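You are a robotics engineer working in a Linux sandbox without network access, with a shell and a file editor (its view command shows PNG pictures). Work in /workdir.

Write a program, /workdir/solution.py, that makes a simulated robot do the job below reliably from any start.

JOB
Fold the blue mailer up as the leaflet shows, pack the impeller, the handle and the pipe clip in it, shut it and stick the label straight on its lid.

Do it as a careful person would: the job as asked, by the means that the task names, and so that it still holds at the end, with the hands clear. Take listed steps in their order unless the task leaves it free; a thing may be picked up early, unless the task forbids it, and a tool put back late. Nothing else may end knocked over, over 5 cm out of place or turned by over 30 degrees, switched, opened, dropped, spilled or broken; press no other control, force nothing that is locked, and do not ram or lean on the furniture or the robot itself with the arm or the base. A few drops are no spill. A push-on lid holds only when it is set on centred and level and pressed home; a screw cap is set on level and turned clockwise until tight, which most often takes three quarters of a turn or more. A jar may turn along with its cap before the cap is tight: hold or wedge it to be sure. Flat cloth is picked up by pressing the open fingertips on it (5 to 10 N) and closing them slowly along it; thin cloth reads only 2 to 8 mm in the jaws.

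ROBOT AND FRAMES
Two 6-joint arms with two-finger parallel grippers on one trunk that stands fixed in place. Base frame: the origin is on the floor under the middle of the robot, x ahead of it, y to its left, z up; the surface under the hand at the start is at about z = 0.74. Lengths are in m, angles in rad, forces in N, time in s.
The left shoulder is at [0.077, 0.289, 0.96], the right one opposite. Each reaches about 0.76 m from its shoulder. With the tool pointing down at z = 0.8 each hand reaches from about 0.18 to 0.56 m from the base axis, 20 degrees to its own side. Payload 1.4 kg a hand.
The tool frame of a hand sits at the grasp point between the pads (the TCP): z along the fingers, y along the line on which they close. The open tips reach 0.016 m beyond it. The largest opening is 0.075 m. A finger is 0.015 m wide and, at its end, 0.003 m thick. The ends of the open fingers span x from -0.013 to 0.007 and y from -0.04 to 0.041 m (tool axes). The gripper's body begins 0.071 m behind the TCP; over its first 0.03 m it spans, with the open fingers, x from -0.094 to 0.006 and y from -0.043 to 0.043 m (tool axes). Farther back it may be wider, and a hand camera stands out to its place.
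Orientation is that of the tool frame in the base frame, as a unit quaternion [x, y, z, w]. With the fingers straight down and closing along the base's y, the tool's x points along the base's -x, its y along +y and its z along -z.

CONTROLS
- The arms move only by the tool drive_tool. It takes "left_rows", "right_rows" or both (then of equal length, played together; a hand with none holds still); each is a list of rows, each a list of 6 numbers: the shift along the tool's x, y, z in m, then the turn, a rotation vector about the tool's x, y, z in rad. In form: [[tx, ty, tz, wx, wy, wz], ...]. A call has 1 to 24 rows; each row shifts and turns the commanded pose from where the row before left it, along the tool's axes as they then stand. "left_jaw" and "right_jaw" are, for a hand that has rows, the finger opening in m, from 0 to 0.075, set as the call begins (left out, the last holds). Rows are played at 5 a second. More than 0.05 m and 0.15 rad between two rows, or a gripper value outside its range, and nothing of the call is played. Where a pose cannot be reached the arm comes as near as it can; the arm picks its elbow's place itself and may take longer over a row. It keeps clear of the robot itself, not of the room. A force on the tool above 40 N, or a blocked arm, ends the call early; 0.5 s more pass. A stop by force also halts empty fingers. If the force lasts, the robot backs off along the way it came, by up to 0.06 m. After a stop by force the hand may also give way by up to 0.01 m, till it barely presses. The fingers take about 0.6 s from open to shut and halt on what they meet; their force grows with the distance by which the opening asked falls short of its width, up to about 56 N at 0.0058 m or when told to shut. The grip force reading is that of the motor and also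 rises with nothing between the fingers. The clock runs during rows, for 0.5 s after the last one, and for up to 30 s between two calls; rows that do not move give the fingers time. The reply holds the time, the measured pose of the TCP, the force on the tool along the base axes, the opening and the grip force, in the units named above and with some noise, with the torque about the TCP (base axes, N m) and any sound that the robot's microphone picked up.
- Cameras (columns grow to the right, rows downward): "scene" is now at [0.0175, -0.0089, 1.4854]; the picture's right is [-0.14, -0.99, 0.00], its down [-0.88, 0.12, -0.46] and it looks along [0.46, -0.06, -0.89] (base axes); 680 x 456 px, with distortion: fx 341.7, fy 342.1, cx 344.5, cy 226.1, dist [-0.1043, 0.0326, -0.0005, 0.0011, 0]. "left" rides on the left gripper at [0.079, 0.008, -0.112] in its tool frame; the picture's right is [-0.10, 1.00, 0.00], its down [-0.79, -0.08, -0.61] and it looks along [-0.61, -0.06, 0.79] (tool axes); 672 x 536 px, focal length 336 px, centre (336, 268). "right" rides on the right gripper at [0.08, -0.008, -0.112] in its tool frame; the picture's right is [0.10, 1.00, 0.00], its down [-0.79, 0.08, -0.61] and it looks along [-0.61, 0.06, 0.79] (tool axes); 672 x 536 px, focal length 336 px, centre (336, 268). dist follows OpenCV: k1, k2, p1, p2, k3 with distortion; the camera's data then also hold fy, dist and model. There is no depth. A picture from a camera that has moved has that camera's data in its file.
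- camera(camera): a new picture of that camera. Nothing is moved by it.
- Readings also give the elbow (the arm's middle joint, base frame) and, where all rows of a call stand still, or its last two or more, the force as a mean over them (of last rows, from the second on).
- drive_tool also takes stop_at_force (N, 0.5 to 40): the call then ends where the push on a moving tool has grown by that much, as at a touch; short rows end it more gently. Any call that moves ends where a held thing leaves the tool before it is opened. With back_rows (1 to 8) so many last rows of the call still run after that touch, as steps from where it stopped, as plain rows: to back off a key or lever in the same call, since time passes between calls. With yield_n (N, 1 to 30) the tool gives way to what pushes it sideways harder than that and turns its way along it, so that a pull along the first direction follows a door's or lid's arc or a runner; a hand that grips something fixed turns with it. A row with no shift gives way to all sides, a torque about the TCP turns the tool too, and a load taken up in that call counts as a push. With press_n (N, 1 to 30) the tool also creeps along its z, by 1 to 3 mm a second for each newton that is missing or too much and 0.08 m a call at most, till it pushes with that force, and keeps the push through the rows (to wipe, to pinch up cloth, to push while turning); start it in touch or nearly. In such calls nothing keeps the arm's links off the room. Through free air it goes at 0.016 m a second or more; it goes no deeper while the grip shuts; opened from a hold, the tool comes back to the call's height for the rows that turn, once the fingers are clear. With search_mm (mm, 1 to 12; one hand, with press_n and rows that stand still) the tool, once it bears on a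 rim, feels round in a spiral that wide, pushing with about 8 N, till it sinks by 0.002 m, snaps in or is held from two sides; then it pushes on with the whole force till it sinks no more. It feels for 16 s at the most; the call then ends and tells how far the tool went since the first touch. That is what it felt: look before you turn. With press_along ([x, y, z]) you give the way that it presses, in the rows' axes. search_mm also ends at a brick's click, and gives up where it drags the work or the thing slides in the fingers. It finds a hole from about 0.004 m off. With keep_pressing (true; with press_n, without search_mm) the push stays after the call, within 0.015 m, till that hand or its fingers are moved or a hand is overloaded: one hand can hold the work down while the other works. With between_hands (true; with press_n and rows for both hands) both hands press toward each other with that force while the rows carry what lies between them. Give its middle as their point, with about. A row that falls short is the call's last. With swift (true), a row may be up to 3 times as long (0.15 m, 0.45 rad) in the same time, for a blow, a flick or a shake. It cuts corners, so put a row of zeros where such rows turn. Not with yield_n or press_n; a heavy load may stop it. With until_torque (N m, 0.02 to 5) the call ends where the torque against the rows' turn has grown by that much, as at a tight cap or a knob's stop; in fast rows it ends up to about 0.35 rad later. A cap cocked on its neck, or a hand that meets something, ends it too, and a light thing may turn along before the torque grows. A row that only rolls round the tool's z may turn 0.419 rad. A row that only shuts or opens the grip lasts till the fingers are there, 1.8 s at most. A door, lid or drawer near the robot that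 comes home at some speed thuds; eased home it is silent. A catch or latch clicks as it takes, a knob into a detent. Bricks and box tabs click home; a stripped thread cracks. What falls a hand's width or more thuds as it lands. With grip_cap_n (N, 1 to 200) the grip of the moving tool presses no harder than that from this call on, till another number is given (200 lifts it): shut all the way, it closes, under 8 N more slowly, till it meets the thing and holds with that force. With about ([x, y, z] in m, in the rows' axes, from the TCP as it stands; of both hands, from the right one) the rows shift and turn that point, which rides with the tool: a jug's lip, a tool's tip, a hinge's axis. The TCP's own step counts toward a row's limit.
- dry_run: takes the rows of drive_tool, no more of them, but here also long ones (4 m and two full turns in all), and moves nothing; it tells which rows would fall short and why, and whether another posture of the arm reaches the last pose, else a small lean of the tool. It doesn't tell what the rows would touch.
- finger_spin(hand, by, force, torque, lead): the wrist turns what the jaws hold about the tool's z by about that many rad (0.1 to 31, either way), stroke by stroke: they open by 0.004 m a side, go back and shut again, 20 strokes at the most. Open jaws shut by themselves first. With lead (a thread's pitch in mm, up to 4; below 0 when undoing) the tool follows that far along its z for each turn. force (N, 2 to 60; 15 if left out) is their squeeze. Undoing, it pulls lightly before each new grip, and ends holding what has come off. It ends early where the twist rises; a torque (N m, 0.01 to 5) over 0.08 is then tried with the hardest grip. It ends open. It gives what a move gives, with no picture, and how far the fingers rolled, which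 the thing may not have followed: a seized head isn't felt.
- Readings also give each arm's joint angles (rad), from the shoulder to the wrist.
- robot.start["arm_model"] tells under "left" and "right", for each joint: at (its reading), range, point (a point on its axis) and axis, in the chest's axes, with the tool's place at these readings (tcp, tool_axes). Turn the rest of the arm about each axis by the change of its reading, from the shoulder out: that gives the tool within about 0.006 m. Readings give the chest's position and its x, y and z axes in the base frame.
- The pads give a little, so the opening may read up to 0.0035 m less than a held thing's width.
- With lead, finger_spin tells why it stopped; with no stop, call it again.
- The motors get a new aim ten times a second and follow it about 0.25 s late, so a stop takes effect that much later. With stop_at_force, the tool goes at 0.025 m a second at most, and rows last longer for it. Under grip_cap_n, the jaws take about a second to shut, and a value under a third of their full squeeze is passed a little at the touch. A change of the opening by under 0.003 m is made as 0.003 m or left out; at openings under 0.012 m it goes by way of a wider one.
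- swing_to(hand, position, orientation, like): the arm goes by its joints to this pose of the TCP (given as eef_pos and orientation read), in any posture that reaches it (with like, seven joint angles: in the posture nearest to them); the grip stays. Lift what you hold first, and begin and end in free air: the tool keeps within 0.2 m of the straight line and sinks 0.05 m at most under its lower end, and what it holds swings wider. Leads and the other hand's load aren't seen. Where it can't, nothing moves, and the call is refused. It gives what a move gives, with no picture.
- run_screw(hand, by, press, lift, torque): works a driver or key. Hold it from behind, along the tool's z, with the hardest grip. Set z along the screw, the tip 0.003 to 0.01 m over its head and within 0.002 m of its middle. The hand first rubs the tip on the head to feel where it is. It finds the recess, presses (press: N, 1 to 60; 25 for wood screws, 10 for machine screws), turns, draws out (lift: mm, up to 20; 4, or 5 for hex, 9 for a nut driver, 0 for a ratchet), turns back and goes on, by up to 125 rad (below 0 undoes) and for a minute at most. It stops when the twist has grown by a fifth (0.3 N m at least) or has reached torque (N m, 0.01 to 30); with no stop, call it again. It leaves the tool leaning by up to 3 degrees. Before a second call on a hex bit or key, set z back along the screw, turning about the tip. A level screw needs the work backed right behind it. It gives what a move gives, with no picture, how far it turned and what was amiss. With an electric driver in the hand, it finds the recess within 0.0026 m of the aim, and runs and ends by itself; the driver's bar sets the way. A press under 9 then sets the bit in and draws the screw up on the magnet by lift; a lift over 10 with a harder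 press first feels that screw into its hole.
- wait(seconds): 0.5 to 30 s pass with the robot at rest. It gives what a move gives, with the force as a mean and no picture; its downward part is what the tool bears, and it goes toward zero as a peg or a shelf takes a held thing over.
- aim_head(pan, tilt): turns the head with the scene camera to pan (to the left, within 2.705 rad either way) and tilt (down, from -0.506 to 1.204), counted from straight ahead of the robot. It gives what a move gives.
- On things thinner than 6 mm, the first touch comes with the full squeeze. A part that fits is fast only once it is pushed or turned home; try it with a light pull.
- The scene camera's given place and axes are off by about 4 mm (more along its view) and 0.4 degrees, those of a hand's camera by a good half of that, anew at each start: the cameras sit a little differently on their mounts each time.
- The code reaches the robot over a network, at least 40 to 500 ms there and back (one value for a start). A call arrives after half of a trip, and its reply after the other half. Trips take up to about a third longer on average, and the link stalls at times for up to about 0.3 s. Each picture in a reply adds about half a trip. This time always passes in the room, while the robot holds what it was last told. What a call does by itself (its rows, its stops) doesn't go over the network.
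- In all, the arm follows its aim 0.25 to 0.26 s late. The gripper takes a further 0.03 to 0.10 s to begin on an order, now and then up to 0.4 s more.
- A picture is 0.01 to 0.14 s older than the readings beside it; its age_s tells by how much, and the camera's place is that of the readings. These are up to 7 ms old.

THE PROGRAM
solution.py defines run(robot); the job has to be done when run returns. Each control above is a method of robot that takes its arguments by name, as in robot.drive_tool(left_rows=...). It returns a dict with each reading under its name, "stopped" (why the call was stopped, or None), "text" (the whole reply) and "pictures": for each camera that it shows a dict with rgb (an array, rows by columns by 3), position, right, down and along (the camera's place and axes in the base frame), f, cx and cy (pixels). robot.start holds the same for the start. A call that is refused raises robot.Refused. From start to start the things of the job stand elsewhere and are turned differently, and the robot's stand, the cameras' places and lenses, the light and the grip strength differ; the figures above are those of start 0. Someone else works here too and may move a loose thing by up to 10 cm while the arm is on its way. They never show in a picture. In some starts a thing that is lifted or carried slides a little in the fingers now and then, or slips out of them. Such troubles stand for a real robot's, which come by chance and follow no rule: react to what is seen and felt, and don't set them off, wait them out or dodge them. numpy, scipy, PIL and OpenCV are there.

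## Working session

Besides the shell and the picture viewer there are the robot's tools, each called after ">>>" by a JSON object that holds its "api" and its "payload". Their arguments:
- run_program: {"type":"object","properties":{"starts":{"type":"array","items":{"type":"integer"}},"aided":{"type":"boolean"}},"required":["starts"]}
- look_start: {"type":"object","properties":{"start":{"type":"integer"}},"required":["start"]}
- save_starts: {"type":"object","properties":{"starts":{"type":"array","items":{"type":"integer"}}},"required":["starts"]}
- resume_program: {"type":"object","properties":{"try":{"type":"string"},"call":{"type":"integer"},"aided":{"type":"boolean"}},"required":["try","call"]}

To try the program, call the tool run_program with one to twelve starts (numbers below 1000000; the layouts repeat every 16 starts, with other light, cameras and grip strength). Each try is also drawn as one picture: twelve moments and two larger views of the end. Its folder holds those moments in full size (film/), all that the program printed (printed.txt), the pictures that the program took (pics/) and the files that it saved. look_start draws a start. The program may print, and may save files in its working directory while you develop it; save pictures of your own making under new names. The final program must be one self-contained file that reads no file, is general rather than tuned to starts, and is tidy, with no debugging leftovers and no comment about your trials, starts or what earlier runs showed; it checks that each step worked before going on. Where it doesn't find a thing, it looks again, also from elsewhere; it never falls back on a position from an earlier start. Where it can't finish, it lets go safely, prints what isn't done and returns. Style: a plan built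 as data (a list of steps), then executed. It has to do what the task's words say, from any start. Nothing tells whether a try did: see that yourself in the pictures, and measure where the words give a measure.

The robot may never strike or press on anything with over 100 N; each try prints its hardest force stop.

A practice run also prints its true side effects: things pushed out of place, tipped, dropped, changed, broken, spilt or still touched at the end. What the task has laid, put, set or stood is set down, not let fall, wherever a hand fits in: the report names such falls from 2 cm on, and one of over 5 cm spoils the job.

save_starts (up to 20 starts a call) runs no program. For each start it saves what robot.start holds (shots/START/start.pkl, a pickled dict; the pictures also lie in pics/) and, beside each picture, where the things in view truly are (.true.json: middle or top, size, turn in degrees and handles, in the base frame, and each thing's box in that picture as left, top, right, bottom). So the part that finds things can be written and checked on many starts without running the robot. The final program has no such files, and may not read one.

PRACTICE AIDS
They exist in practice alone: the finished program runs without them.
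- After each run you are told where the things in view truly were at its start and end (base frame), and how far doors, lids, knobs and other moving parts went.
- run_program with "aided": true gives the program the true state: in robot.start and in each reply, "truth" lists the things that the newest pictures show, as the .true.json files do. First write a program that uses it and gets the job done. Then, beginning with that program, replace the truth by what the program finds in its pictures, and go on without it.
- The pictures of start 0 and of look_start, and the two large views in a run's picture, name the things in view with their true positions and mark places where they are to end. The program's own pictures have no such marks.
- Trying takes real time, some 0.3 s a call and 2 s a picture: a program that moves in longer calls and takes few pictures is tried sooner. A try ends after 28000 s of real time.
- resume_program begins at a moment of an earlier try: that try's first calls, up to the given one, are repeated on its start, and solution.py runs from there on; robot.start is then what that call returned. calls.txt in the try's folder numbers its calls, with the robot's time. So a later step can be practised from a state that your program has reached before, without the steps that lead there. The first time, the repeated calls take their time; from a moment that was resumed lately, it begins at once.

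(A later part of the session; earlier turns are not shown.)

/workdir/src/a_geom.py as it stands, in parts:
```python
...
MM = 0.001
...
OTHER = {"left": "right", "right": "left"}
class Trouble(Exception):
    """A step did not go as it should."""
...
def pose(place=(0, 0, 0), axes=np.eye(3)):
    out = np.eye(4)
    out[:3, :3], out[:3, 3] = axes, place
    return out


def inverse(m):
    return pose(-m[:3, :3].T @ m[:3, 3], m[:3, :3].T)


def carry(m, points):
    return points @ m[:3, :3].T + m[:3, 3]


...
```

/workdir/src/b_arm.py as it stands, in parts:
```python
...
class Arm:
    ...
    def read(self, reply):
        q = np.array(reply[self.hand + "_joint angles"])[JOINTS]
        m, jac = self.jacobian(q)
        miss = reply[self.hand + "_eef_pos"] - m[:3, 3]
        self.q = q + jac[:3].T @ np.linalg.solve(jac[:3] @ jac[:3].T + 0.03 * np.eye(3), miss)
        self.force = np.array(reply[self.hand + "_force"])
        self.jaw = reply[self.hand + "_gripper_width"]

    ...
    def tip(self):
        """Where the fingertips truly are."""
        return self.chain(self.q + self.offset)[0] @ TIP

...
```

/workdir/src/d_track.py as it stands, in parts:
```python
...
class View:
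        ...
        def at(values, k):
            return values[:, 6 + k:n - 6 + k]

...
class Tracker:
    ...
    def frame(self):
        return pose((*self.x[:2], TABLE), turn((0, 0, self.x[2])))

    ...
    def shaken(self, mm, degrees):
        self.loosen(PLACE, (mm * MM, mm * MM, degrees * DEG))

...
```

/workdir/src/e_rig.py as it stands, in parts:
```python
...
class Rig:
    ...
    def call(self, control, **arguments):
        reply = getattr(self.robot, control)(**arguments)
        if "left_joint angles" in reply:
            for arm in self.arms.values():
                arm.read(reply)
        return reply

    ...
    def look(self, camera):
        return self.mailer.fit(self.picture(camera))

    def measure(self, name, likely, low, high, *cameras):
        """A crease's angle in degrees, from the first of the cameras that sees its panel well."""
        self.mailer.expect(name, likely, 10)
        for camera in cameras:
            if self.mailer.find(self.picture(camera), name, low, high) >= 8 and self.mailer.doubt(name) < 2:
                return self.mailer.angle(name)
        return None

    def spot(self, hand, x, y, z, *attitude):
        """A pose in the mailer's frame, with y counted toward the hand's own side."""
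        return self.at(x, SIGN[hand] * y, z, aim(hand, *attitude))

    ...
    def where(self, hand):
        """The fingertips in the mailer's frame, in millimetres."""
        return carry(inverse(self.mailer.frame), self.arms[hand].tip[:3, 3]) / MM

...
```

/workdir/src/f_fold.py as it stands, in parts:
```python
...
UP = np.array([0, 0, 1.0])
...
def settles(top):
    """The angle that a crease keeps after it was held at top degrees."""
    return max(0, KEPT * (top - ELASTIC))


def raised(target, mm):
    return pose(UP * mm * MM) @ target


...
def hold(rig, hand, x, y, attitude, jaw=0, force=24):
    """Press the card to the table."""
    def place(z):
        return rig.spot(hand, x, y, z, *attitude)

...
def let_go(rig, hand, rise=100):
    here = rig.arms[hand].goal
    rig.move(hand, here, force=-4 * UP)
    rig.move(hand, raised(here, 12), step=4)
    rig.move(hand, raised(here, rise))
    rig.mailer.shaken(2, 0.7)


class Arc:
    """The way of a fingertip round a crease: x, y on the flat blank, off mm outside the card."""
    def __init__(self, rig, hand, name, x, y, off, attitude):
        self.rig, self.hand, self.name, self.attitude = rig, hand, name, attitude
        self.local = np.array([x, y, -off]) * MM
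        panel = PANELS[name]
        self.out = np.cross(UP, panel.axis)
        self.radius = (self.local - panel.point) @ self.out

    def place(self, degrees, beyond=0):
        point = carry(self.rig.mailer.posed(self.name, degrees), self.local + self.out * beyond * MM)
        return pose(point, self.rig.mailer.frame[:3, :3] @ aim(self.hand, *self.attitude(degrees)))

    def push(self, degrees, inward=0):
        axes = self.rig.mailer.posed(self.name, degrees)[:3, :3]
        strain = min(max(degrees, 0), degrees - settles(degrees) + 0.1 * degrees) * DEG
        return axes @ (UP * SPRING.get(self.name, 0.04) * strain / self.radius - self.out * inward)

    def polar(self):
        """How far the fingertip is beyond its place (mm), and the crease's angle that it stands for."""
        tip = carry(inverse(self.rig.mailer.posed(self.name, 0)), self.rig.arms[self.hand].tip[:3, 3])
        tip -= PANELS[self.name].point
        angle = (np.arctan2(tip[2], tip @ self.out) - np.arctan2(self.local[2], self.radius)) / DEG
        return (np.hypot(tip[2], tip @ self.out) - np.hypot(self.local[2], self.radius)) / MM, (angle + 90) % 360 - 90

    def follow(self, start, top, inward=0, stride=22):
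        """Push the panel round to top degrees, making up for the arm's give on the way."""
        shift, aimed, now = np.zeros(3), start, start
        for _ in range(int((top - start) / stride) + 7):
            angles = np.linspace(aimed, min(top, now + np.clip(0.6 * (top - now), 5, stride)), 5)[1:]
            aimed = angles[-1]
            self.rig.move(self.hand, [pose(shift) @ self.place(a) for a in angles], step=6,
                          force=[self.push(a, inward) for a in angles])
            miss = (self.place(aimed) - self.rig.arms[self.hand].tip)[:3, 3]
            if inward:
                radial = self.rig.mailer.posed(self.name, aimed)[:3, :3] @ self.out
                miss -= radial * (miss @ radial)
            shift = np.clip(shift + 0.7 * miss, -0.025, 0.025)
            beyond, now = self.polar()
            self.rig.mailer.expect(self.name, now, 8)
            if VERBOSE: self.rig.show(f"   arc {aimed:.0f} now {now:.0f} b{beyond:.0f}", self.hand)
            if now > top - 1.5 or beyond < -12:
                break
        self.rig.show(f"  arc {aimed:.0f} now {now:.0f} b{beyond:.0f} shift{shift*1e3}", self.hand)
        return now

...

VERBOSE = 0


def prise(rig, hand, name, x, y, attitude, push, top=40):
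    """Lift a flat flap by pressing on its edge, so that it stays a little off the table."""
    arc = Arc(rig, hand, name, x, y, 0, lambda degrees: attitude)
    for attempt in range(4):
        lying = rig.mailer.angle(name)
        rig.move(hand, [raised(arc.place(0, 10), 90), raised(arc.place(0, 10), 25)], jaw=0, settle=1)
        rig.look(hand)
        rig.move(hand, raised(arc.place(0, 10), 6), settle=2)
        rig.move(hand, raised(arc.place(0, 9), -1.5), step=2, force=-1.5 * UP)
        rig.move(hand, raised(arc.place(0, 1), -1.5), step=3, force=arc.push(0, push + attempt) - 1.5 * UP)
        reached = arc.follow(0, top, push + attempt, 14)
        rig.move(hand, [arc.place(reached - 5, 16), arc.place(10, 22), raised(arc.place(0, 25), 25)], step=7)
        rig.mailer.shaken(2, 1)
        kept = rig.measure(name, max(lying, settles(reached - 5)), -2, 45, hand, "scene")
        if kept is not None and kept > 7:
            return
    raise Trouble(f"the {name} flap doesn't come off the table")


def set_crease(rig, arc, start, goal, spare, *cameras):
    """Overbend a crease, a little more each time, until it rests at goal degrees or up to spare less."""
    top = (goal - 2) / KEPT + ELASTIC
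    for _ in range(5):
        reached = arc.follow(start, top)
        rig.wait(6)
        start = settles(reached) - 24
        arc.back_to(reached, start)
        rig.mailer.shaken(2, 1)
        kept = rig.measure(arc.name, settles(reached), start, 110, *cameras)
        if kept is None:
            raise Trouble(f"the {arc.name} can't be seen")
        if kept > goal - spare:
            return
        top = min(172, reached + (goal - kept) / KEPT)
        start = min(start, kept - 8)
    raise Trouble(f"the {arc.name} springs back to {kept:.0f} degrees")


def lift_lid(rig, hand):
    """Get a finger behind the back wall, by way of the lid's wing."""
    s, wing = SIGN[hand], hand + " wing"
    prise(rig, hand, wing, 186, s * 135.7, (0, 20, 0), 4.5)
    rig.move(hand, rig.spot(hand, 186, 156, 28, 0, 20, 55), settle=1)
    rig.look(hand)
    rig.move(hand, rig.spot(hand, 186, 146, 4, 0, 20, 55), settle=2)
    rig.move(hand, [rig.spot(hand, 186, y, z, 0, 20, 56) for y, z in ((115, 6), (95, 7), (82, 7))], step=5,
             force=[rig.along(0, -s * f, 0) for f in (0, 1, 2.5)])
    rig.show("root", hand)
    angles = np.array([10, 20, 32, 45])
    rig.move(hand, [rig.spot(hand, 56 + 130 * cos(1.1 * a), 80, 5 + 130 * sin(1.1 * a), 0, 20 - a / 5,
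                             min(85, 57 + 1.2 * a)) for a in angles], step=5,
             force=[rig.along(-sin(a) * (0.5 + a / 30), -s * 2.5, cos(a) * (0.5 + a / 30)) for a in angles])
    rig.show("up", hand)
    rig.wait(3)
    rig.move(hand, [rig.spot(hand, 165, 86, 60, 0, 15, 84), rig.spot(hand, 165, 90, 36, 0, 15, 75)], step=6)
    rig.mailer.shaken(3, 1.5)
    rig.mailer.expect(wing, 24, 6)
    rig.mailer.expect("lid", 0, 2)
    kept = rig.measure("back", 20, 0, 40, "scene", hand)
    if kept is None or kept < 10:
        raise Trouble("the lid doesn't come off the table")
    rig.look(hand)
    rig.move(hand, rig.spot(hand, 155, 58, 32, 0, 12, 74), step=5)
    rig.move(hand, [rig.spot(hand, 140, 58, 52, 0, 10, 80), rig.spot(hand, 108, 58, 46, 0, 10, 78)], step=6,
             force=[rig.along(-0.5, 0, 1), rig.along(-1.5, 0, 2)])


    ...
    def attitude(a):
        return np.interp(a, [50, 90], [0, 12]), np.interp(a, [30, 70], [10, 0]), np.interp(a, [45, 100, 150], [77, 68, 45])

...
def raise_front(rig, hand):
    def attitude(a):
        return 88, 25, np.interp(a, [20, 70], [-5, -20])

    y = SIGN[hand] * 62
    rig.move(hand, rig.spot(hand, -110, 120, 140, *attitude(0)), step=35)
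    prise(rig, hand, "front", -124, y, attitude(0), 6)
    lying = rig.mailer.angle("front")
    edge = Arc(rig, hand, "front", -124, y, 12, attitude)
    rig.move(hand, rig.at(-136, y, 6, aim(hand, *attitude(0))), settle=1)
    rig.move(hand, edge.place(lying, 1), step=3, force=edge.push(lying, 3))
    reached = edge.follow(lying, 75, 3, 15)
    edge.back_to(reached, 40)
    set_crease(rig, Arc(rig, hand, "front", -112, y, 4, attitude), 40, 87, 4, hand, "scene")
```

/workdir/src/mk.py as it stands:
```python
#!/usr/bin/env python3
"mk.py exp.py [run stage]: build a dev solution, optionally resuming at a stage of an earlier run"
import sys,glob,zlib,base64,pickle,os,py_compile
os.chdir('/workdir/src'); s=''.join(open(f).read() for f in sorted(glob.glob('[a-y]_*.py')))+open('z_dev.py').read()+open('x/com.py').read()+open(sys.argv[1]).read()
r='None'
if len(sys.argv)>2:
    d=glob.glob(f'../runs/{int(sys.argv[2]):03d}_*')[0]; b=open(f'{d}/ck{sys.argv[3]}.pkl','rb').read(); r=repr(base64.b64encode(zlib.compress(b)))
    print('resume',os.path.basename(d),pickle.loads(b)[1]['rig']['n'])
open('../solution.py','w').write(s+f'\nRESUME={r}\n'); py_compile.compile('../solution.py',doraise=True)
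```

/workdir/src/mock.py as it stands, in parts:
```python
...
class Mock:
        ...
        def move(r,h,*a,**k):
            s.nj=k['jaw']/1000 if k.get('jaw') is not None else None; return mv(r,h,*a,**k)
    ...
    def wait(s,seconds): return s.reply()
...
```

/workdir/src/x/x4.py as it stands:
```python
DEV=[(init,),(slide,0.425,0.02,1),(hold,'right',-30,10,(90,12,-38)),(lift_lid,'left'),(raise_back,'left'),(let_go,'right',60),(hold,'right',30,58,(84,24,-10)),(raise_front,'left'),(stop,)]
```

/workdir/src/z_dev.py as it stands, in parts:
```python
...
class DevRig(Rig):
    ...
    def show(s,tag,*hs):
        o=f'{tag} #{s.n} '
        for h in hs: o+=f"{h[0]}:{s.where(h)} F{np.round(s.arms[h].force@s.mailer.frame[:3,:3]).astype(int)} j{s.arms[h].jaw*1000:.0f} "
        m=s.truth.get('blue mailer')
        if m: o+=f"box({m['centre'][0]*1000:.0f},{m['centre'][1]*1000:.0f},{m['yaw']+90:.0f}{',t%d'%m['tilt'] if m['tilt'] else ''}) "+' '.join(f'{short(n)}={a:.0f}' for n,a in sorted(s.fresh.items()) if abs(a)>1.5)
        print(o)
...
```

>>> {"api": "run_program", "payload": {"starts": [11], "aided": true}}

```text
start 11: the program ran to its end; ended at 142 s after 73 calls; force stops 0; side effects: wp mailer is still touched; picture: runs/031_start11/film.png
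truly, at the start (base frame, m): blue mailer middle [0.256, 0.042, 0.741], turned -98.0 degrees; impeller middle [0.341, 0.363, 0.748], turned -130.0 degrees; blue mailer inside top [0.26, 0.042, 0.743], turned -98.0 degrees; handle middle [0.527, 0.298, 0.748], turned 97.0 degrees; pipe clip middle [0.423, 0.427, 0.748], turned 170.0 degrees; label middle [0.232, -0.3, 0.815], turned -119.0 degrees; label feeder middle [0.264, -0.319, 0.777], turned -119.0 degrees; blue mailer right lid wing middle [0.419, -0.084, 0.741], turned to 0.0 degrees (shut 90.0, open 0.0); blue mailer right inner wall middle [0.228, -0.152, 0.741], turned to 0.0 degrees (shut 90.0, open 0.0); blue mailer right back ear middle [0.329, -0.079, 0.741], turned to 0.0 degrees (shut 90.0, open 0.0); blue mailer right wall top middle [0.234, -0.116, 0.741], turned to 0.0 degrees (shut 90.0, open 0.0); blue mailer right outer wall middle [0.239, -0.079, 0.741], turned to -0.0 degrees (shut 90.0, open 0.0); blue mailer lid middle [0.434, 0.017, 0.741], turned to -0.0 degrees (shut 90.0, open 0.0); blue mailer tuck flap middle [0.518, 0.006, 0.741], turned to -0.0 degrees (shut 90.0, open 0.0); blue mailer back wall middle [0.346, 0.03, 0.741], turned to -0.0 degrees (shut 90.0, open 0.0); blue mailer left inner wall middle [0.283, 0.237, 0.741], turned to 0.0 degrees (shut 90.0, open 0.0)
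truly, at the end (base frame, m): blue mailer middle [0.389, 0.017, 0.741], turned -99.0 degrees; impeller middle [0.341, 0.363, 0.748], turned -130.0 degrees; blue mailer inside top [0.393, 0.017, 0.743], turned -99.0 degrees; handle middle [0.527, 0.298, 0.748], turned 97.0 degrees; blue mailer left lid wing middle [0.583, 0.09, 0.741], turned to 0.0 degrees (shut 90.0, open 0.0); blue mailer front wall middle [0.3, 0.031, 0.742], turned to 0.0 degrees (shut 90.0, open 0.0); blue mailer left back ear middle [0.495, 0.112, 0.742], turned to 0.0 degrees (shut 90.0, open 0.0); blue mailer right front ear middle [0.284, -0.077, 0.742], turned to 0.0 degrees (shut 90.0, open 0.0); blue mailer right outer wall middle [0.37, -0.104, 0.742], turned to 0.0 degrees (shut 90.0, open 0.0); blue mailer lid middle [0.567, -0.011, 0.741], turned to -0.0 degrees (shut 90.0, open 0.0); blue mailer back wall middle [0.479, 0.003, 0.741], turned to -0.0 degrees (shut 90.0, open 0.0); blue mailer left front ear middle [0.319, 0.14, 0.742], turned to 0.0 degrees (shut 90.0, open 0.0); blue mailer left outer wall middle [0.409, 0.138, 0.742], turned to 0.0 degrees (shut 90.0, open 0.0); blue mailer tuck flap middle [0.651, -0.024, 0.742], turned to 0.0 degrees (shut 90.0, open 0.0); blue mailer right back ear middle [0.46, -0.106, 0.742], turned to 0.0 degrees (shut 90.0, open 0.0); blue mailer left wall top middle [0.415, 0.175, 0.742], turned to 0.2 degrees (shut 90.0, open 0.0)
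truly, parts that move: blue mailer right lid wing turns from 90 (shut) to 0 (open) degrees: 0 at the start, 0 to 0 on the way, 0 at the end; blue mailer right inner wall turns from 90 (shut) to 0 (open) degrees: 0 at the start, 0 to 0 on the way, 0 at the end; blue mailer right back ear turns from 90 (shut) to 0 (open) degrees: 0 at the start, 0 to 0 on the way, 0 at the end; blue mailer right wall top turns from 90 (shut) to 0 (open) degrees: 0 at the start, 0 to 0.2 on the way, 0.2 at the end; blue mailer right outer wall turns from 90 (shut) to 0 (open) degrees: -0 at the start, -0 to -0 on the way, 0 at the end; blue mailer lid turns from 90 (shut) to 0 (open) degrees: -0 at the start, -0 to -0 on the way, -0 at the end; blue mailer tuck flap turns from 90 (shut) to 0 (open) degrees: -0 at the start, -0 to -0 on the way, 0 at the end; blue mailer back wall turns from 90 (shut) to 0 (open) degrees: -0 at the start, -0 to -0 on the way, -0 at the end
== 0 init @0 t=0.0
== 1 slide 0.425 0.02 1 @3 t=4.5
  look5 left 206/250 d [ 0.4 12.2  2.1]
  look10 right 192/234 d [ 8.9 -5.9 -1.7]
start #13 l:[ -5.  129.1   4. ] F[-1 -1 12] j0 r:[  -3.8 -133.3    2.8] F[-2  0  9] j0 box(256,42,-8) 
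slid #15 l:[137.5 129.3   4.9] F[-7  0  9] j0 r:[ 180.5 -136.4    0.5] F[-6 -3  7] j0 box(387,24,-3) 
slid #16 l:[137.6 128.2   4.7] F[-7  1 10] j0 r:[ 180.5 -136.     0.2] F[-6 -3  7] j0 box(387,24,-3) 
placed #21 box(387,24,-3) 
== 2 hold right -30 10 (90, 12, -38) @21 t=42.7
hold #27 r:[-39.5 -16.1  -6.5] F[-3 -1 26] j0 box(387,24,-3) 
== 3 lift_lid left @27 t=56.0
  look30 left 103/116 d [-0.9 -8.4 -1.6]
  arc 23 now 37 b-25 shift[ 3.5  1.2 -1.9] #37 l:[180.1 104.4  21.7] F[ 1  0 -3] j0 box(388,24,-3) 
  measure left wing likely 13 -> -0.2+-0.7 true -0.0 est(387,28,-3) #39 box(388,24,-3) 
  arc 14 now 7 b-12 shift[-2.  -0.9  3.9] #48 l:[188.8 123.2   7.1] F[ 2  4 -3] j0 box(388,21,-5) lw=2
  measure left wing likely 0 -> 1.0+-0.7 true 1.0 est(388,28,-5) #50 box(388,21,-5) 
  arc 14 now 12 b-15 shift[-2.6  0.   0.8] #59 l:[189.6 119.2  11. ] F[ 1  4 -3] j0 box(389,19,-8) lw=5
  measure left wing likely 1 -> 13.2+-1.8 true 0.1 est(390,27,-5) #61 box(389,19,-8) 
  look64 left 86/120 d [ 1.3 10.  -1.3]
root #68 l:[182.4  75.5   8.8] F[ 8  2 -4] j0 box(389,17,-9) 
up #70 l:[134.   70.9 111.1] F[ 4 -1 -3] j0 box(389,17,-9) 
  measure back likely 20 -> -0.3+-1.1 true -0.0 est(388,20,-9) #73 box(389,17,-9) 
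EXC Trouble("the lid doesn't come off the table") [('lift_lid', 787)]
```

```bash
cd /workdir/src; cat > x/x5.py <<'E'
def trial(rig,hand,name,x,y,att,jaw,push,top):
    arc=Arc(rig,hand,name,x,y,0,lambda a:att)
    out=rig.mailer.frame[:3,:3]@arc.out
    def pl(a,b=0,up=0):
        m=raised(arc.place(a,b),up); s=np.sign(m[:3,1]@out)
        return m@pose((0,-s*(jaw/2 if jaw else -3)*MM,0))
    def fin():
        m=rig.arms[hand].tip; s=np.sign(m[:3,1]@out); return carry(inverse(rig.mailer.frame),(m@pose((0,s*(rig.arms[hand].jaw/2 if jaw else -3*MM),0)))[:3,3])*1e3
    rig.move(hand,[pl(0,10,40),pl(0,10,20)],jaw=jaw,settle=1); rig.look(hand)
    rig.move(hand,pl(0,9,6),settle=1)
    rig.move(hand,pl(0,9,-1),step=2,force=-4*UP); a=fin()
    rig.move(hand,pl(0,0,-1),step=3,force=-out*(push+1)-2*UP); b=fin(); fb=rig.arms[hand].force@out
    sh=pose((rig.arms[hand].tip-pl(0))[:3,3]); o=''
    for t in (top/2,top):
        A=np.linspace(t-top/2,t,4)
        rig.move(hand,[sh@pl(a_) for a_ in A],step=3,force=[arc.push(a_,push) for a_ in A]); rig.call('camera',camera=hand); o+=f" {fin()} {rig.fresh.get(name)}"
    print('T',att,jaw,push,a,b,round(fb),o)
    rig.move(hand,[pl(top/2,10),pl(0,14,15)],step=5); rig.mailer.shaken(2,1)
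def trials(rig):
    for att,jaw in(((0,20,0),0),((0,20,15),0),((0,20,10),75),((0,20,20),75),((0,20,35),75),((0,20,50),75)):
        for push in(2,4): trial(rig,'left','left wing',186,135.7,att,jaw,push,14)
DEV=[(init,),(slide,),(hold,'right',90,10,(70,30,0)),(trials,),(stop,)]
E
./mk.py x/x5.py 31 2; python3 mock.py 11
```

```text
resume 031_start11 21
== 2 hold right 90 10 (70, 30, 0) @21
== 3 trials @26
== 4 stop @146
```

>>> {"api": "resume_program", "payload": {"try": "031_start11", "call": 21, "aided": true}}

```text
start 11: the program ran to its end; ended at 272 s after 150 calls; force stops 0; side effects: wp mailer back is still touched; picture: runs/032_start11/film.png
truly, at the start (base frame, m): blue mailer middle [0.256, 0.042, 0.741], turned -98.0 degrees; impeller middle [0.341, 0.363, 0.748], turned -130.0 degrees; blue mailer inside top [0.26, 0.042, 0.743], turned -98.0 degrees; handle middle [0.527, 0.298, 0.748], turned 97.0 degrees; pipe clip middle [0.423, 0.427, 0.748], turned 170.0 degrees; label middle [0.232, -0.3, 0.815], turned -119.0 degrees; label feeder middle [0.264, -0.319, 0.777], turned -119.0 degrees; blue mailer right lid wing middle [0.419, -0.084, 0.741], turned to 0.0 degrees (shut 90.0, open 0.0); blue mailer right inner wall middle [0.228, -0.152, 0.741], turned to 0.0 degrees (shut 90.0, open 0.0); blue mailer right back ear middle [0.329, -0.079, 0.741], turned to 0.0 degrees (shut 90.0, open 0.0); blue mailer right wall top middle [0.234, -0.116, 0.741], turned to 0.0 degrees (shut 90.0, open 0.0); blue mailer right outer wall middle [0.239, -0.079, 0.741], turned to -0.0 degrees (shut 90.0, open 0.0); blue mailer lid middle [0.434, 0.017, 0.741], turned to -0.0 degrees (shut 90.0, open 0.0); blue mailer tuck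 flap middle [0.518, 0.006, 0.741], turned to -0.0 degrees (shut 90.0, open 0.0); blue mailer back wall middle [0.346, 0.03, 0.741], turned to -0.0 degrees (shut 90.0, open 0.0); blue mailer left inner wall middle [0.283, 0.237, 0.741], turned to 0.0 degrees (shut 90.0, open 0.0)
truly, at the end (base frame, m): blue mailer middle [0.388, 0.024, 0.742], turned -93.0 degrees; impeller middle [0.341, 0.363, 0.748], turned -130.0 degrees; blue mailer inside top [0.392, 0.024, 0.743], turned -93.0 degrees; handle middle [0.527, 0.298, 0.748], turned 97.0 degrees; pipe clip middle [0.423, 0.427, 0.748], turned 170.0 degrees; label middle [0.232, -0.3, 0.815], turned -119.0 degrees; blue mailer back wall middle [0.478, 0.02, 0.741], turned to 0.0 degrees (shut 90.0, open 0.0); blue mailer left lid wing middle [0.572, 0.117, 0.742], turned to 0.0 degrees (shut 90.0, open 0.0); blue mailer right back ear middle [0.471, -0.09, 0.742], turned to 0.1 degrees (shut 90.0, open 0.0); blue mailer lid middle [0.567, 0.015, 0.742], turned to 0.0 degrees (shut 90.0, open 0.0); blue mailer left back ear middle [0.483, 0.13, 0.742], turned to 0.1 degrees (shut 90.0, open 0.0); blue mailer right lid wing middle [0.562, -0.087, 0.742], turned to 0.0 degrees (shut 90.0, open 0.0); blue mailer right outer wall middle [0.381, -0.098, 0.742], turned to 0.0 degrees (shut 90.0, open 0.0); blue mailer tuck flap middle [0.652, 0.011, 0.742], turned to -0.0 degrees (shut 90.0, open 0.0); blue mailer left outer wall middle [0.394, 0.147, 0.742], turned to 0.0 degrees (shut 90.0, open 0.0); blue mailer right wall top middle [0.379, -0.135, 0.742], turned to 0.2 degrees (shut 90.0, open 0.0)
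truly, parts that move: blue mailer right lid wing turns from 90 (shut) to 0 (open) degrees: 0 at the start, 0 to 0 on the way, 0 at the end; blue mailer right inner wall turns from 90 (shut) to 0 (open) degrees: 0 at the start, 0 to 0 on the way, 0 at the end; blue mailer right back ear turns from 90 (shut) to 0 (open) degrees: 0 at the start, 0 to 0.1 on the way, 0.1 at the end; blue mailer right wall top turns from 90 (shut) to 0 (open) degrees: 0 at the start, 0 to 0.2 on the way, 0.2 at the end; blue mailer right outer wall turns from 90 (shut) to 0 (open) degrees: -0 at the start, -0 to -0 on the way, 0 at the end; blue mailer lid turns from 90 (shut) to 0 (open) degrees: -0 at the start, -0 to 0.4 on the way, 0 at the end; blue mailer tuck flap turns from 90 (shut) to 0 (open) degrees: -0 at the start, -0 to -0 on the way, -0 at the end; blue mailer back wall turns from 90 (shut) to 0 (open) degrees: -0 at the start, -0 to -0 on the way, 0 at the end
== 2 hold right 90 10 (70, 30, 0) @21 t=42.7
  look23 right 150/155 d [-4.5  7.4  2.3]
hold #27 r:[ 81.6 -16.1  -5.8] F[-1  0 26] j0 box(387,24,-3) 
== 3 trials @27 t=55.9
  look30 left 99/112 d [-0.8 -7.8 -1.8]
T (0, 20, 0) 0 2 [183.2 145.3   2.6] [182.8 140.6   3.1] 4  [184.5 131.9   9.1] 2.9 [184.4 131.7  11.8] 5.3
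T (0, 20, 0) 0 4 [183.2 145.6   0.8] [180.9 131.5   1.6] 5  [181.7 131.1   5. ] 1.8 [181.3 131.    7.9] 4.7
T (0, 20, 15) 0 2 [183.2 144.2   1.5] [183.8 132.8   2.5] 4  [184.8 132.2   6.4] 2.1 [184.8 132.1  11.5] 7.0
T (0, 20, 15) 0 4 [183.8 144.7   1.5] [184.3 129.    3.8] 6  [184.7 128.6   5.3] 0.2 [184.6 128.4  10.8] 5.4
T (0, 20, 10) 75 2 [182.3 147.5   1.6] [181.6 142.5   2.2] 6  [181.5 132.7   5.4] 0.7 [181.3 131.7  12.2] 0.7
T (0, 20, 10) 75 4 [180.8 148.4   1.3] [179.7 131.2   2.5] 6  [180.5 130.4   7.4] 2.7 [180.3 130.1  11.2] 6.6
T (0, 20, 20) 75 2 [182.9 146.1   2. ] [182.8 143.    2.8] 7  [184.3 134.1   9.4] 3.3 [181.8 129.5  13.8] 1.0
T (0, 20, 20) 75 4 [181.8 145.9   2.3] [180.9 133.3   3.5] 6  [181.7 130.1   8.5] 3.1 [181.3 129.9  11.9] 6.4
T (0, 20, 35) 75 2 [182.  145.6   2.1] [181.7 142.4   2.7] 6  [177.7 133.7   7.4] 0.5 [176.3 133.4  14.4] 0.5
T (0, 20, 35) 75 4 [183.2 147.6   2.8] [183.1 140.8   4.2] 6  [180.2 118.8  14.8] 0.6 [176.1 118.9  17. ] 0.6
T (0, 20, 50) 75 2 [185.  145.4   4.2] [185.4 137.9   6.4] 4  [181.5 130.4  11.8] 0.5 [182.6 128.7  19.6] 0.5
T (0, 20, 50) 75 4 [183.6 147.1   3.8] [183.1 134.    6.7] 5  [179.2 132.9  10.5] 0.0 [169.7 117.4  13.3] 0.0
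== 4 stop @171 t=271.4
```

```bash
cd /workdir/src; python3 - <<'E'
s=open('f_fold.py').read()
a=s.index("def prise("); b=s.index("def set_crease(")
s=s[:a]+'''def prise(rig, hand, name, x, y, attitude, scoop, push, top=42):
    """Lift a flat flap by pressing on its edge, so that it stays a little off the table.

    It ends with the fingertip before the gap, in the attitude for going under the flap."""
    arc = Arc(rig, hand, name, x, y, 0, lambda degrees: attitude)
    under = Arc(rig, hand, name, x, y, 0, lambda degrees: scoop)
    for attempt in range(4):
        rig.move(hand, [raised(arc.place(0, 10), 70), raised(arc.place(0, 10), 20)], jaw=0, settle=1)
        rig.look(hand)
        rig.move(hand, raised(arc.place(0, 9), 6), settle=1)
        rig.move(hand, raised(arc.place(0, 9), -1.5), step=2, force=-(4 + attempt) * UP)
        rig.move(hand, raised(arc.place(0), -1.5), step=3, force=arc.push(0, push + 1.5) - (3 + attempt) * UP)
        rig.show("edge", hand)
        shift = pose((rig.arms[hand].tip - arc.place(0))[:3, 3])
        angles = np.linspace(0, top, 9)
        rig.move(hand, [shift @ arc.place(a) for a in angles], step=3, force=[arc.push(a, push) for a in angles])
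        rig.wait(2)
        rig.call("camera", camera=hand); rig.show("top", hand)
        rig.move(hand, [arc.place(top - 5, 20), raised(under.place(0, 25), 25)], step=7, settle=1)
        rig.mailer.shaken(2, 1)
        kept = rig.measure(name, settles(top - 8), -2, 45, hand, "scene")
        if kept is not None and kept > 8:
            return
    raise Trouble(f"the {name} flap doesn't come off the table")


'''+s[b:]
s=s.replace('''    prise(rig, hand, wing, 186, s * 135.7, (0, 20, 0), 4.5)
    rig.move(hand, rig.spot(hand, 186, 156, 28, 0, 20, 55), settle=1)
    rig.look(hand)
''','''    prise(rig, hand, wing, 186, s * 135.7, (0, 20, 10), (0, 20, 55), 4)
    let_go(rig, OTHER[hand], 40)
    hold(rig, OTHER[hand], -30, 10, (90, 12, -38))
    rig.look(hand)
''')
s=s.replace('prise(rig, hand, "front", -124, y, attitude(0), 6)','prise(rig, hand, "front", -124, y, (88, 25, -10), (88, 25, -30), 7)')
open('f_fold.py','w').write(s)
E
echo "DEV=[(init,),(slide,0.425,0.02,1),(hold,'right',90,10,(70,30,0)),(lift_lid,'left'),(raise_back,'left'),(let_go,'right',60),(hold,'right',30,58,(84,24,-10)),(raise_front,'left'),(stop,)]" > x/x4.py; ./mk.py x/x4.py 32 3; python3 mock.py 11
```

```text
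resume 032_start11 27
== 3 lift_lid left @27 l:cross -20@47-55(186,124,5) l:left wing -4@47-55(119,58,48)
== 4 raise_back left @56 l:left wing -4@56-63(28,58,55) l:cross -20@56-63(104,58,45) l:left back ear -3@57-63(58,58,62) l:lid -4@57-63(28,58,55) l:back -1@57-63(41,58,60)
== 5 let_go right 60 @67
== 6 hold right 30 58 (84, 24, -10) @70
== 7 raise_front left @75 l:cplate 0@85-87(-145,62,31) l:plate 0@85-87(-145,62,31) l:clink 17@85-85(-149,62,26) l:cross -20@96-102(-81,62,51)
== 8 stop @104
```

```bash
cd /workdir/src; python3 - <<'E'
s=open('f_fold.py').read()
s=s.replace("[arc.place(top - 5, 20), raised(under.place(0, 25), 25)]","[arc.place(top - 5, 16), raised(under.place(0, 12), 25)]")
s=s.replace('(88, 25, -10), (88, 25, -30), 7)','(88, 25, -10), (88, 25, -20), 7, 52)')
s=s.replace("np.interp(a, [20, 70], [-5, -20])","np.interp(a, [20, 45, 90], [-22, -32, -22])")
s=s.replace("rig.at(-136, y, 6,","rig.at(-133, y, 10,")
open('f_fold.py','w').write(s)
E
./mk.py x/x4.py 32 3; python3 mock.py 11
```

```text
resume 032_start11 27
== 3 lift_lid left @27 l:cross -20@47-55(186,124,5) l:left wing -4@47-55(119,58,48)
== 4 raise_back left @56 l:left wing -4@56-63(28,58,55) l:cross -20@56-63(104,58,45) l:left back ear -3@57-63(58,58,62) l:lid -4@57-63(28,58,55) l:back -1@57-63(41,58,60)
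== 5 let_go right 60 @67
== 6 hold right 30 58 (84, 24, -10) @70
== 7 raise_front left @75 l:cplate 7@87-87(-133,62,10) l:cross -20@95-102(-98,62,38)
== 8 stop @104
```

>>> {"api": "resume_program", "payload": {"try": "032_start11", "call": 27, "aided": true}}

```text
start 11: the program ran to its end; ended at 157 s after 51 calls; force stops 0; side effects: wp mailer back is still touched; picture: runs/033_start11/film.png
truly, at the start (base frame, m): blue mailer middle [0.256, 0.042, 0.741], turned -98.0 degrees; impeller middle [0.341, 0.363, 0.748], turned -130.0 degrees; blue mailer inside top [0.26, 0.042, 0.743], turned -98.0 degrees; handle middle [0.527, 0.298, 0.748], turned 97.0 degrees; pipe clip middle [0.423, 0.427, 0.748], turned 170.0 degrees; label middle [0.232, -0.3, 0.815], turned -119.0 degrees; label feeder middle [0.264, -0.319, 0.777], turned -119.0 degrees; blue mailer right lid wing middle [0.419, -0.084, 0.741], turned to 0.0 degrees (shut 90.0, open 0.0); blue mailer right inner wall middle [0.228, -0.152, 0.741], turned to 0.0 degrees (shut 90.0, open 0.0); blue mailer right back ear middle [0.329, -0.079, 0.741], turned to 0.0 degrees (shut 90.0, open 0.0); blue mailer right wall top middle [0.234, -0.116, 0.741], turned to 0.0 degrees (shut 90.0, open 0.0); blue mailer right outer wall middle [0.239, -0.079, 0.741], turned to -0.0 degrees (shut 90.0, open 0.0); blue mailer lid middle [0.434, 0.017, 0.741], turned to -0.0 degrees (shut 90.0, open 0.0); blue mailer tuck flap middle [0.518, 0.006, 0.741], turned to -0.0 degrees (shut 90.0, open 0.0); blue mailer back wall middle [0.346, 0.03, 0.741], turned to -0.0 degrees (shut 90.0, open 0.0); blue mailer left inner wall middle [0.283, 0.237, 0.741], turned to 0.0 degrees (shut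 90.0, open 0.0)
truly, at the end (base frame, m): blue mailer middle [0.387, 0.024, 0.742], turned -93.0 degrees; impeller middle [0.341, 0.363, 0.748], turned -130.0 degrees; blue mailer inside top [0.391, 0.024, 0.743], turned -93.0 degrees; handle middle [0.527, 0.298, 0.748], turned 97.0 degrees; pipe clip middle [0.423, 0.427, 0.748], turned 170.0 degrees; label middle [0.232, -0.3, 0.815], turned -119.0 degrees; blue mailer back wall middle [0.478, 0.02, 0.741], turned to -0.0 degrees (shut 90.0, open 0.0); blue mailer left lid wing middle [0.571, 0.119, 0.742], turned to 0.3 degrees (shut 90.0, open 0.0); blue mailer right back ear middle [0.472, -0.089, 0.742], turned to 0.1 degrees (shut 90.0, open 0.0); blue mailer lid middle [0.567, 0.017, 0.742], turned to 0.3 degrees (shut 90.0, open 0.0); blue mailer left back ear middle [0.481, 0.13, 0.742], turned to 0.0 degrees (shut 90.0, open 0.0); blue mailer right lid wing middle [0.562, -0.086, 0.742], turned to 0.0 degrees (shut 90.0, open 0.0); blue mailer right outer wall middle [0.382, -0.098, 0.742], turned to 0.0 degrees (shut 90.0, open 0.0); blue mailer left outer wall middle [0.393, 0.147, 0.742], turned to -0.0 degrees (shut 90.0, open 0.0); blue mailer right wall top middle [0.38, -0.135, 0.742], turned to 0.2 degrees (shut 90.0, open 0.0); blue mailer tuck flap middle [0.652, 0.013, 0.742], turned to -0.0 degrees (shut 90.0, open 0.0)
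truly, parts that move: blue mailer right lid wing turns from 90 (shut) to 0 (open) degrees: 0 at the start, 0 to 0 on the way, 0 at the end; blue mailer right inner wall turns from 90 (shut) to 0 (open) degrees: 0 at the start, 0 to 0 on the way, 0 at the end; blue mailer right back ear turns from 90 (shut) to 0 (open) degrees: 0 at the start, 0 to 0.1 on the way, 0.1 at the end; blue mailer right wall top turns from 90 (shut) to 0 (open) degrees: 0 at the start, 0 to 0.2 on the way, 0.2 at the end; blue mailer right outer wall turns from 90 (shut) to 0 (open) degrees: -0 at the start, -0 to -0 on the way, 0 at the end; blue mailer lid turns from 90 (shut) to 0 (open) degrees: -0 at the start, -0 to 0.3 on the way, 0.3 at the end; blue mailer tuck flap turns from 90 (shut) to 0 (open) degrees: -0 at the start, -0 to -0 on the way, -0 at the end; blue mailer back wall turns from 90 (shut) to 0 (open) degrees: -0 at the start, -0 to -0 on the way, -0 at the end
== 3 lift_lid left @27 t=55.9
  look30 left 107/121 d [-0.9 -7.5 -1.4]
edge #34 l:[183.5 133.3   3.4] F[-7  7  6] j0 box(387,24,-3) 
top #37 l:[171.8 103.3  27.3] F[ 0  1 -3] j0 box(387,24,-3) 
  measure left wing likely 14 -> 0.3+-0.5 true 0.3 est(385,26,-2) #40 box(387,24,-3) 
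edge #47 l:[180.2 133.8   1.2] F[-6  7  7] j0 box(387,24,-3) 
top #50 l:[168.  104.5  25.3] F[ 0  0 -2] j0 box(387,24,-3) 
  measure left wing likely 14 -> 0.2+-0.5 true 0.4 est(384,27,-2) #53 box(387,24,-3) 
edge #60 l:[183.5 139.4   2.2] F[-5  7  7] j0 box(387,24,-3) 
top #63 l:[173.6 109.6  28.2] F[ 2  1 -2] j0 box(387,24,-3) 
  measure left wing likely 14 -> 1.1+-0.5 true 1.3 est(385,27,-2) #65 box(387,24,-3) 
edge #72 l:[181.4 141.7   0.4] F[-5  9 11] j0 box(387,24,-3) 
top #75 l:[168.1 110.3  25. ] F[ 0 -1 -2] j0 box(387,24,-3) 
  measure left wing likely 14 -> 0.2+-0.6 true 0.3 est(384,27,-2) #78 box(387,24,-3) 
EXC Trouble("the left wing flap doesn't come off the table") [('lift_lid', 775), ('prise', 750)]
```

```bash
cd /workdir/src; cat > x/x5.py <<'E'
def trial(rig,hand,name,x,y,att,push,down,top):
    arc=Arc(rig,hand,name,x,y,0,lambda a:att)
    out=rig.mailer.frame[:3,:3]@arc.out
    def pl(a,b=0,up=0): return raised(arc.place(a,b),up)
    def st():
        rig.call('camera',camera=hand); w=rig.where(hand); f=rig.arms[hand].force; return f"({w[1]:.0f},{w[2]:.1f} F{f@out:.0f},{f[2]:.0f} a{rig.fresh.get(name)})"
    rig.move(hand,[pl(0,10,40),pl(0,10,20)],jaw=0,settle=1); rig.look(hand)
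    rig.move(hand,pl(0,9,6),settle=1)
    rig.move(hand,pl(0,9,-1),step=2,force=-3*UP); o=st()
    rig.move(hand,pl(0,0,-1),step=3,force=-out*(push+1)-down*UP); o+=st()
    sh=pose((rig.arms[hand].tip-pl(0))[:3,3]*(1,1,0))
    for t in (0,4,8,13,19):
        rig.move(hand,[sh@pl(t)],step=3,force=[arc.push(t,push)]); o+=st()
    print('T',att,push,down,o)
    rig.move(hand,[pl(10,10),pl(0,14,15)],step=5); rig.mailer.shaken(2,1)
def trials(rig):
    for att in((0,20,0),(0,20,12),(0,20,22),(0,35,5)):
        for push,down in((4,1.5),(8,1.5)): trial(rig,'left','left wing',186,135.7,att,push,down,14)
DEV=[(init,),(slide,),(hold,'right',90,10,(70,30,0)),(trials,),(stop,)]
E
./mk.py x/x5.py 32 3; python3 mock.py 11
```

```text
resume 032_start11 27
== 3 trials @27
== 4 stop @171
```

>>> {"api": "resume_program", "payload": {"try": "032_start11", "call": 27, "aided": true}}

```text
start 11: the program ran to its end; ended at 250 s after 160 calls; force stops 0; side effects: wp mailer back is still touched; picture: runs/034_start11/film.png
truly, at the start (base frame, m): blue mailer middle [0.256, 0.042, 0.741], turned -98.0 degrees; impeller middle [0.341, 0.363, 0.748], turned -130.0 degrees; blue mailer inside top [0.26, 0.042, 0.743], turned -98.0 degrees; handle middle [0.527, 0.298, 0.748], turned 97.0 degrees; pipe clip middle [0.423, 0.427, 0.748], turned 170.0 degrees; label middle [0.232, -0.3, 0.815], turned -119.0 degrees; label feeder middle [0.264, -0.319, 0.777], turned -119.0 degrees; blue mailer right lid wing middle [0.419, -0.084, 0.741], turned to 0.0 degrees (shut 90.0, open 0.0); blue mailer right inner wall middle [0.228, -0.152, 0.741], turned to 0.0 degrees (shut 90.0, open 0.0); blue mailer right back ear middle [0.329, -0.079, 0.741], turned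 to 0.0 degrees (shut 90.0, open 0.0); blue mailer right wall top middle [0.234, -0.116, 0.741], turned to 0.0 degrees (shut 90.0, open 0.0); blue mailer right outer wall middle [0.239, -0.079, 0.741], turned to -0.0 degrees (shut 90.0, open 0.0); blue mailer lid middle [0.434, 0.017, 0.741], turned to -0.0 degrees (shut 90.0, open 0.0); blue mailer tuck flap middle [0.518, 0.006, 0.741], turned to -0.0 degrees (shut 90.0, open 0.0); blue mailer back wall middle [0.346, 0.03, 0.741], turned to -0.0 degrees (shut 90.0, open 0.0); blue mailer left inner wall middle [0.283, 0.237, 0.741], turned to 0.0 degrees (shut 90.0, open 0.0)
truly, at the end (base frame, m): blue mailer middle [0.389, 0.025, 0.742], turned -95.0 degrees; impeller middle [0.341, 0.363, 0.748], turned -130.0 degrees; blue mailer inside top [0.393, 0.024, 0.743], turned -95.0 degrees; handle middle [0.527, 0.298, 0.748], turned 97.0 degrees; pipe clip middle [0.423, 0.427, 0.748], turned 170.0 degrees; label middle [0.232, -0.3, 0.815], turned -119.0 degrees; blue mailer back wall middle [0.479, 0.017, 0.741], turned to -0.0 degrees (shut 90.0, open 0.0); blue mailer left lid wing middle [0.577, 0.111, 0.742], turned to 0.3 degrees (shut 90.0, open 0.0); blue mailer right back ear middle [0.468, -0.093, 0.742], turned to 0.1 degrees (shut 90.0, open 0.0); blue mailer lid middle [0.568, 0.009, 0.742], turned to 0.1 degrees (shut 90.0, open 0.0); blue mailer left back ear middle [0.487, 0.127, 0.742], turned to 0.1 degrees (shut 90.0, open 0.0); blue mailer right lid wing middle [0.559, -0.093, 0.742], turned to 0.1 degrees (shut 90.0, open 0.0); blue mailer right outer wall middle [0.378, -0.097, 0.742], turned to 0.0 degrees (shut 90.0, open 0.0); blue mailer left outer wall middle [0.4, 0.147, 0.742],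 turned to 0.0 degrees (shut 90.0, open 0.0); blue mailer right wall top middle [0.375, -0.135, 0.742], turned to 0.2 degrees (shut 90.0, open 0.0); blue mailer tuck flap middle [0.653, 0.002, 0.742], turned to -0.0 degrees (shut 90.0, open 0.0)
truly, parts that move: blue mailer right lid wing turns from 90 (shut) to 0 (open) degrees: 0 at the start, 0 to 0.1 on the way, 0.1 at the end; blue mailer right inner wall turns from 90 (shut) to 0 (open) degrees: 0 at the start, 0 to 0 on the way, 0 at the end; blue mailer right back ear turns from 90 (shut) to 0 (open) degrees: 0 at the start, 0 to 0.1 on the way, 0.1 at the end; blue mailer right wall top turns from 90 (shut) to 0 (open) degrees: 0 at the start, 0 to 0.2 on the way, 0.2 at the end; blue mailer right outer wall turns from 90 (shut) to 0 (open) degrees: -0 at the start, -0 to -0 on the way, 0 at the end; blue mailer lid turns from 90 (shut) to 0 (open) degrees: -0 at the start, -0 to 0.4 on the way, 0.1 at the end; blue mailer tuck flap turns from 90 (shut) to 0 (open) degrees: -0 at the start, -0 to -0 on the way, -0 at the end; blue mailer back wall turns from 90 (shut) to 0 (open) degrees: -0 at the start, -0 to -0 on the way, -0 at the end
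== 3 trials @27 t=55.9
  look30 left 101/114 d [-1.  -7.9 -1.8]
T (0, 20, 0) 4 1.5 (144,2.7 F-1,9 a0.0)(133,3.7 F6,4 a0.0)(133,5.4 F2,1 a-0.0)(133,5.8 F3,-2 a0.1)(133,6.1 F5,-3 a0.3)(133,10.6 F3,-1 a4.5)(133,12.2 F4,-2 a5.9)
T (0, 20, 0) 8 1.5 (145,2.2 F1,8 a0.0)(130,3.1 F10,4 a-0.0)(130,5.3 F7,0 a0.0)(130,5.8 F6,-1 a0.1)(130,5.9 F8,-1 a0.3)(130,6.4 F9,-2 a0.7)(129,8.4 F8,-3 a2.4)
T (0, 20, 12) 4 1.5 (144,1.3 F1,7 a1.3)(133,2.6 F7,4 a1.3)(133,4.3 F5,0 a1.3)(133,6.5 F5,-2 a3.3)(133,7.0 F5,-2 a3.6)(133,8.2 F4,-3 a4.4)(132,13.6 F5,-2 a9.3)
T (0, 20, 12) 8 1.5 (145,2.2 F1,8 a-0.1)(128,3.4 F10,5 a0.1)(127,5.7 F8,-1 a0.0)(126,6.3 F8,-2 a0.5)(126,6.4 F7,-2 a0.7)(126,8.4 F8,-3 a2.3)(126,12.8 F7,-2 a6.7)
  look110 left 121/129 d [-3.7  6.1 -0.9]
T (0, 20, 22) 4 1.5 (146,2.0 F1,6 a0.5)(134,3.0 F6,4 a0.1)(134,4.8 F5,-1 a0.1)(134,5.2 F3,-2 a0.2)(134,7.3 F4,-3 a2.3)(134,10.4 F4,-2 a5.0)(109,22.1 F-0,-2 a0.6)
T (0, 20, 22) 8 1.5 (146,2.7 F0,7 a0.6)(130,4.2 F9,5 a0.5)(130,6.4 F9,0 a0.5)(130,6.8 F8,-2 a0.5)(130,6.9 F8,-3 a0.5)(130,7.1 F7,-3 a0.9)(129,10.9 F8,-2 a4.6)
T (0, 35, 5) 4 1.5 (146,2.7 F0,8 a0.7)(133,3.6 F7,7 a0.7)(133,5.9 F4,0 a0.7)(133,6.3 F5,-2 a0.8)(133,7.0 F3,-2 a1.2)(132,12.6 F4,-2 a6.6)(131,17.1 F4,-2 a11.0)
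T (0, 35, 5) 8 1.5 (145,1.1 F0,8 a-0.1)(129,2.5 F10,5 a-0.0)(128,4.8 F8,-1 a0.0)(128,5.4 F8,-2 a0.3)(128,8.1 F7,-3 a3.0)(127,11.8 F9,-2 a6.8)(127,13.8 F8,-2 a8.8)
== 4 stop @187 t=249.8
```

```bash
cd /workdir/src; python3 - <<'E'
s=open('f_fold.py').read()
s=s.replace('''        rig.move(hand, raised(arc.place(0, 9), 6), settle=1)
        rig.move(hand, raised(arc.place(0, 9), -1.5), step=2, force=-(4 + attempt) * UP)
        rig.move(hand, raised(arc.place(0), -1.5), step=3, force=arc.push(0, push + 1.5) - (3 + attempt) * UP)
        rig.show("edge", hand)
        shift = pose((rig.arms[hand].tip - arc.place(0))[:3, 3])
        angles = np.linspace(0, top, 9)
        rig.move(hand, [shift @ arc.place(a) for a in angles], step=3, force=[arc.push(a, push) for a in angles])
        rig.wait(2)
        rig.call("camera", camera=hand); rig.show("top", hand)
        rig.move(hand, [arc.place(top - 5, 16), raised(under.place(0, 12), 25)], step=7, settle=1)
        rig.mailer.shaken(2, 1)
        kept = rig.measure(name, settles(top - 8), -2, 45, hand, "scene")
''','''        rig.move(hand, raised(arc.place(0, 8), 6), settle=1)
        rig.move(hand, raised(arc.place(0, 8), -1), step=2, force=-3 * UP)
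        rig.move(hand, raised(arc.place(0), -1), step=3, force=arc.push(0, push + 1 + attempt / 2) - 1.5 * UP)
        arc.bias = (rig.arms[hand].tip - arc.place(0))[:3, 3] + UP * 2 * MM
        rig.show("edge", hand)
        reached = arc.follow(0, top, push, 12)
        arc.bias = np.zeros(3)
        rig.wait(2)
        rig.move(hand, [arc.place(reached - 3, 16), raised(under.place(0, 12), 25)], step=7, settle=1)
        rig.mailer.shaken(2, 1)
        kept = rig.measure(name, settles(reached - 4), -2, 45, hand, "scene")
''')
s=s.replace("        self.radius = (self.local - panel.point) @ self.out\n","        self.radius = (self.local - panel.point) @ self.out\n        self.bias = np.zeros(3)\n")
s=s.replace("return pose(point, self.rig","return pose(point + self.bias, self.rig")
s=s.replace("self.rig.arms[self.hand].tip[:3, 3])\n        tip -=","self.rig.arms[self.hand].tip[:3, 3] - self.bias)\n        tip -=")
s=s.replace("(0, 20, 10), (0, 20, 55), 4)","(0, 20, 0), (0, 20, 55), 4)").replace("(88, 25, -10), (88, 25, -20), 7, 52)","(88, 25, 0), (88, 25, -20), 7, 50)").replace("top=42","top=40")
s=s.replace("if VERBOSE: self.rig.show","if VERBOSE: self.rig.call('camera',camera=self.hand); self.rig.show").replace("VERBOSE = 0","VERBOSE = 1")
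open('f_fold.py','w').write(s)
E
./mk.py x/x4.py 32 3; python3 mock.py 11 | grep EXC
```

```text
resume 032_start11 27
```

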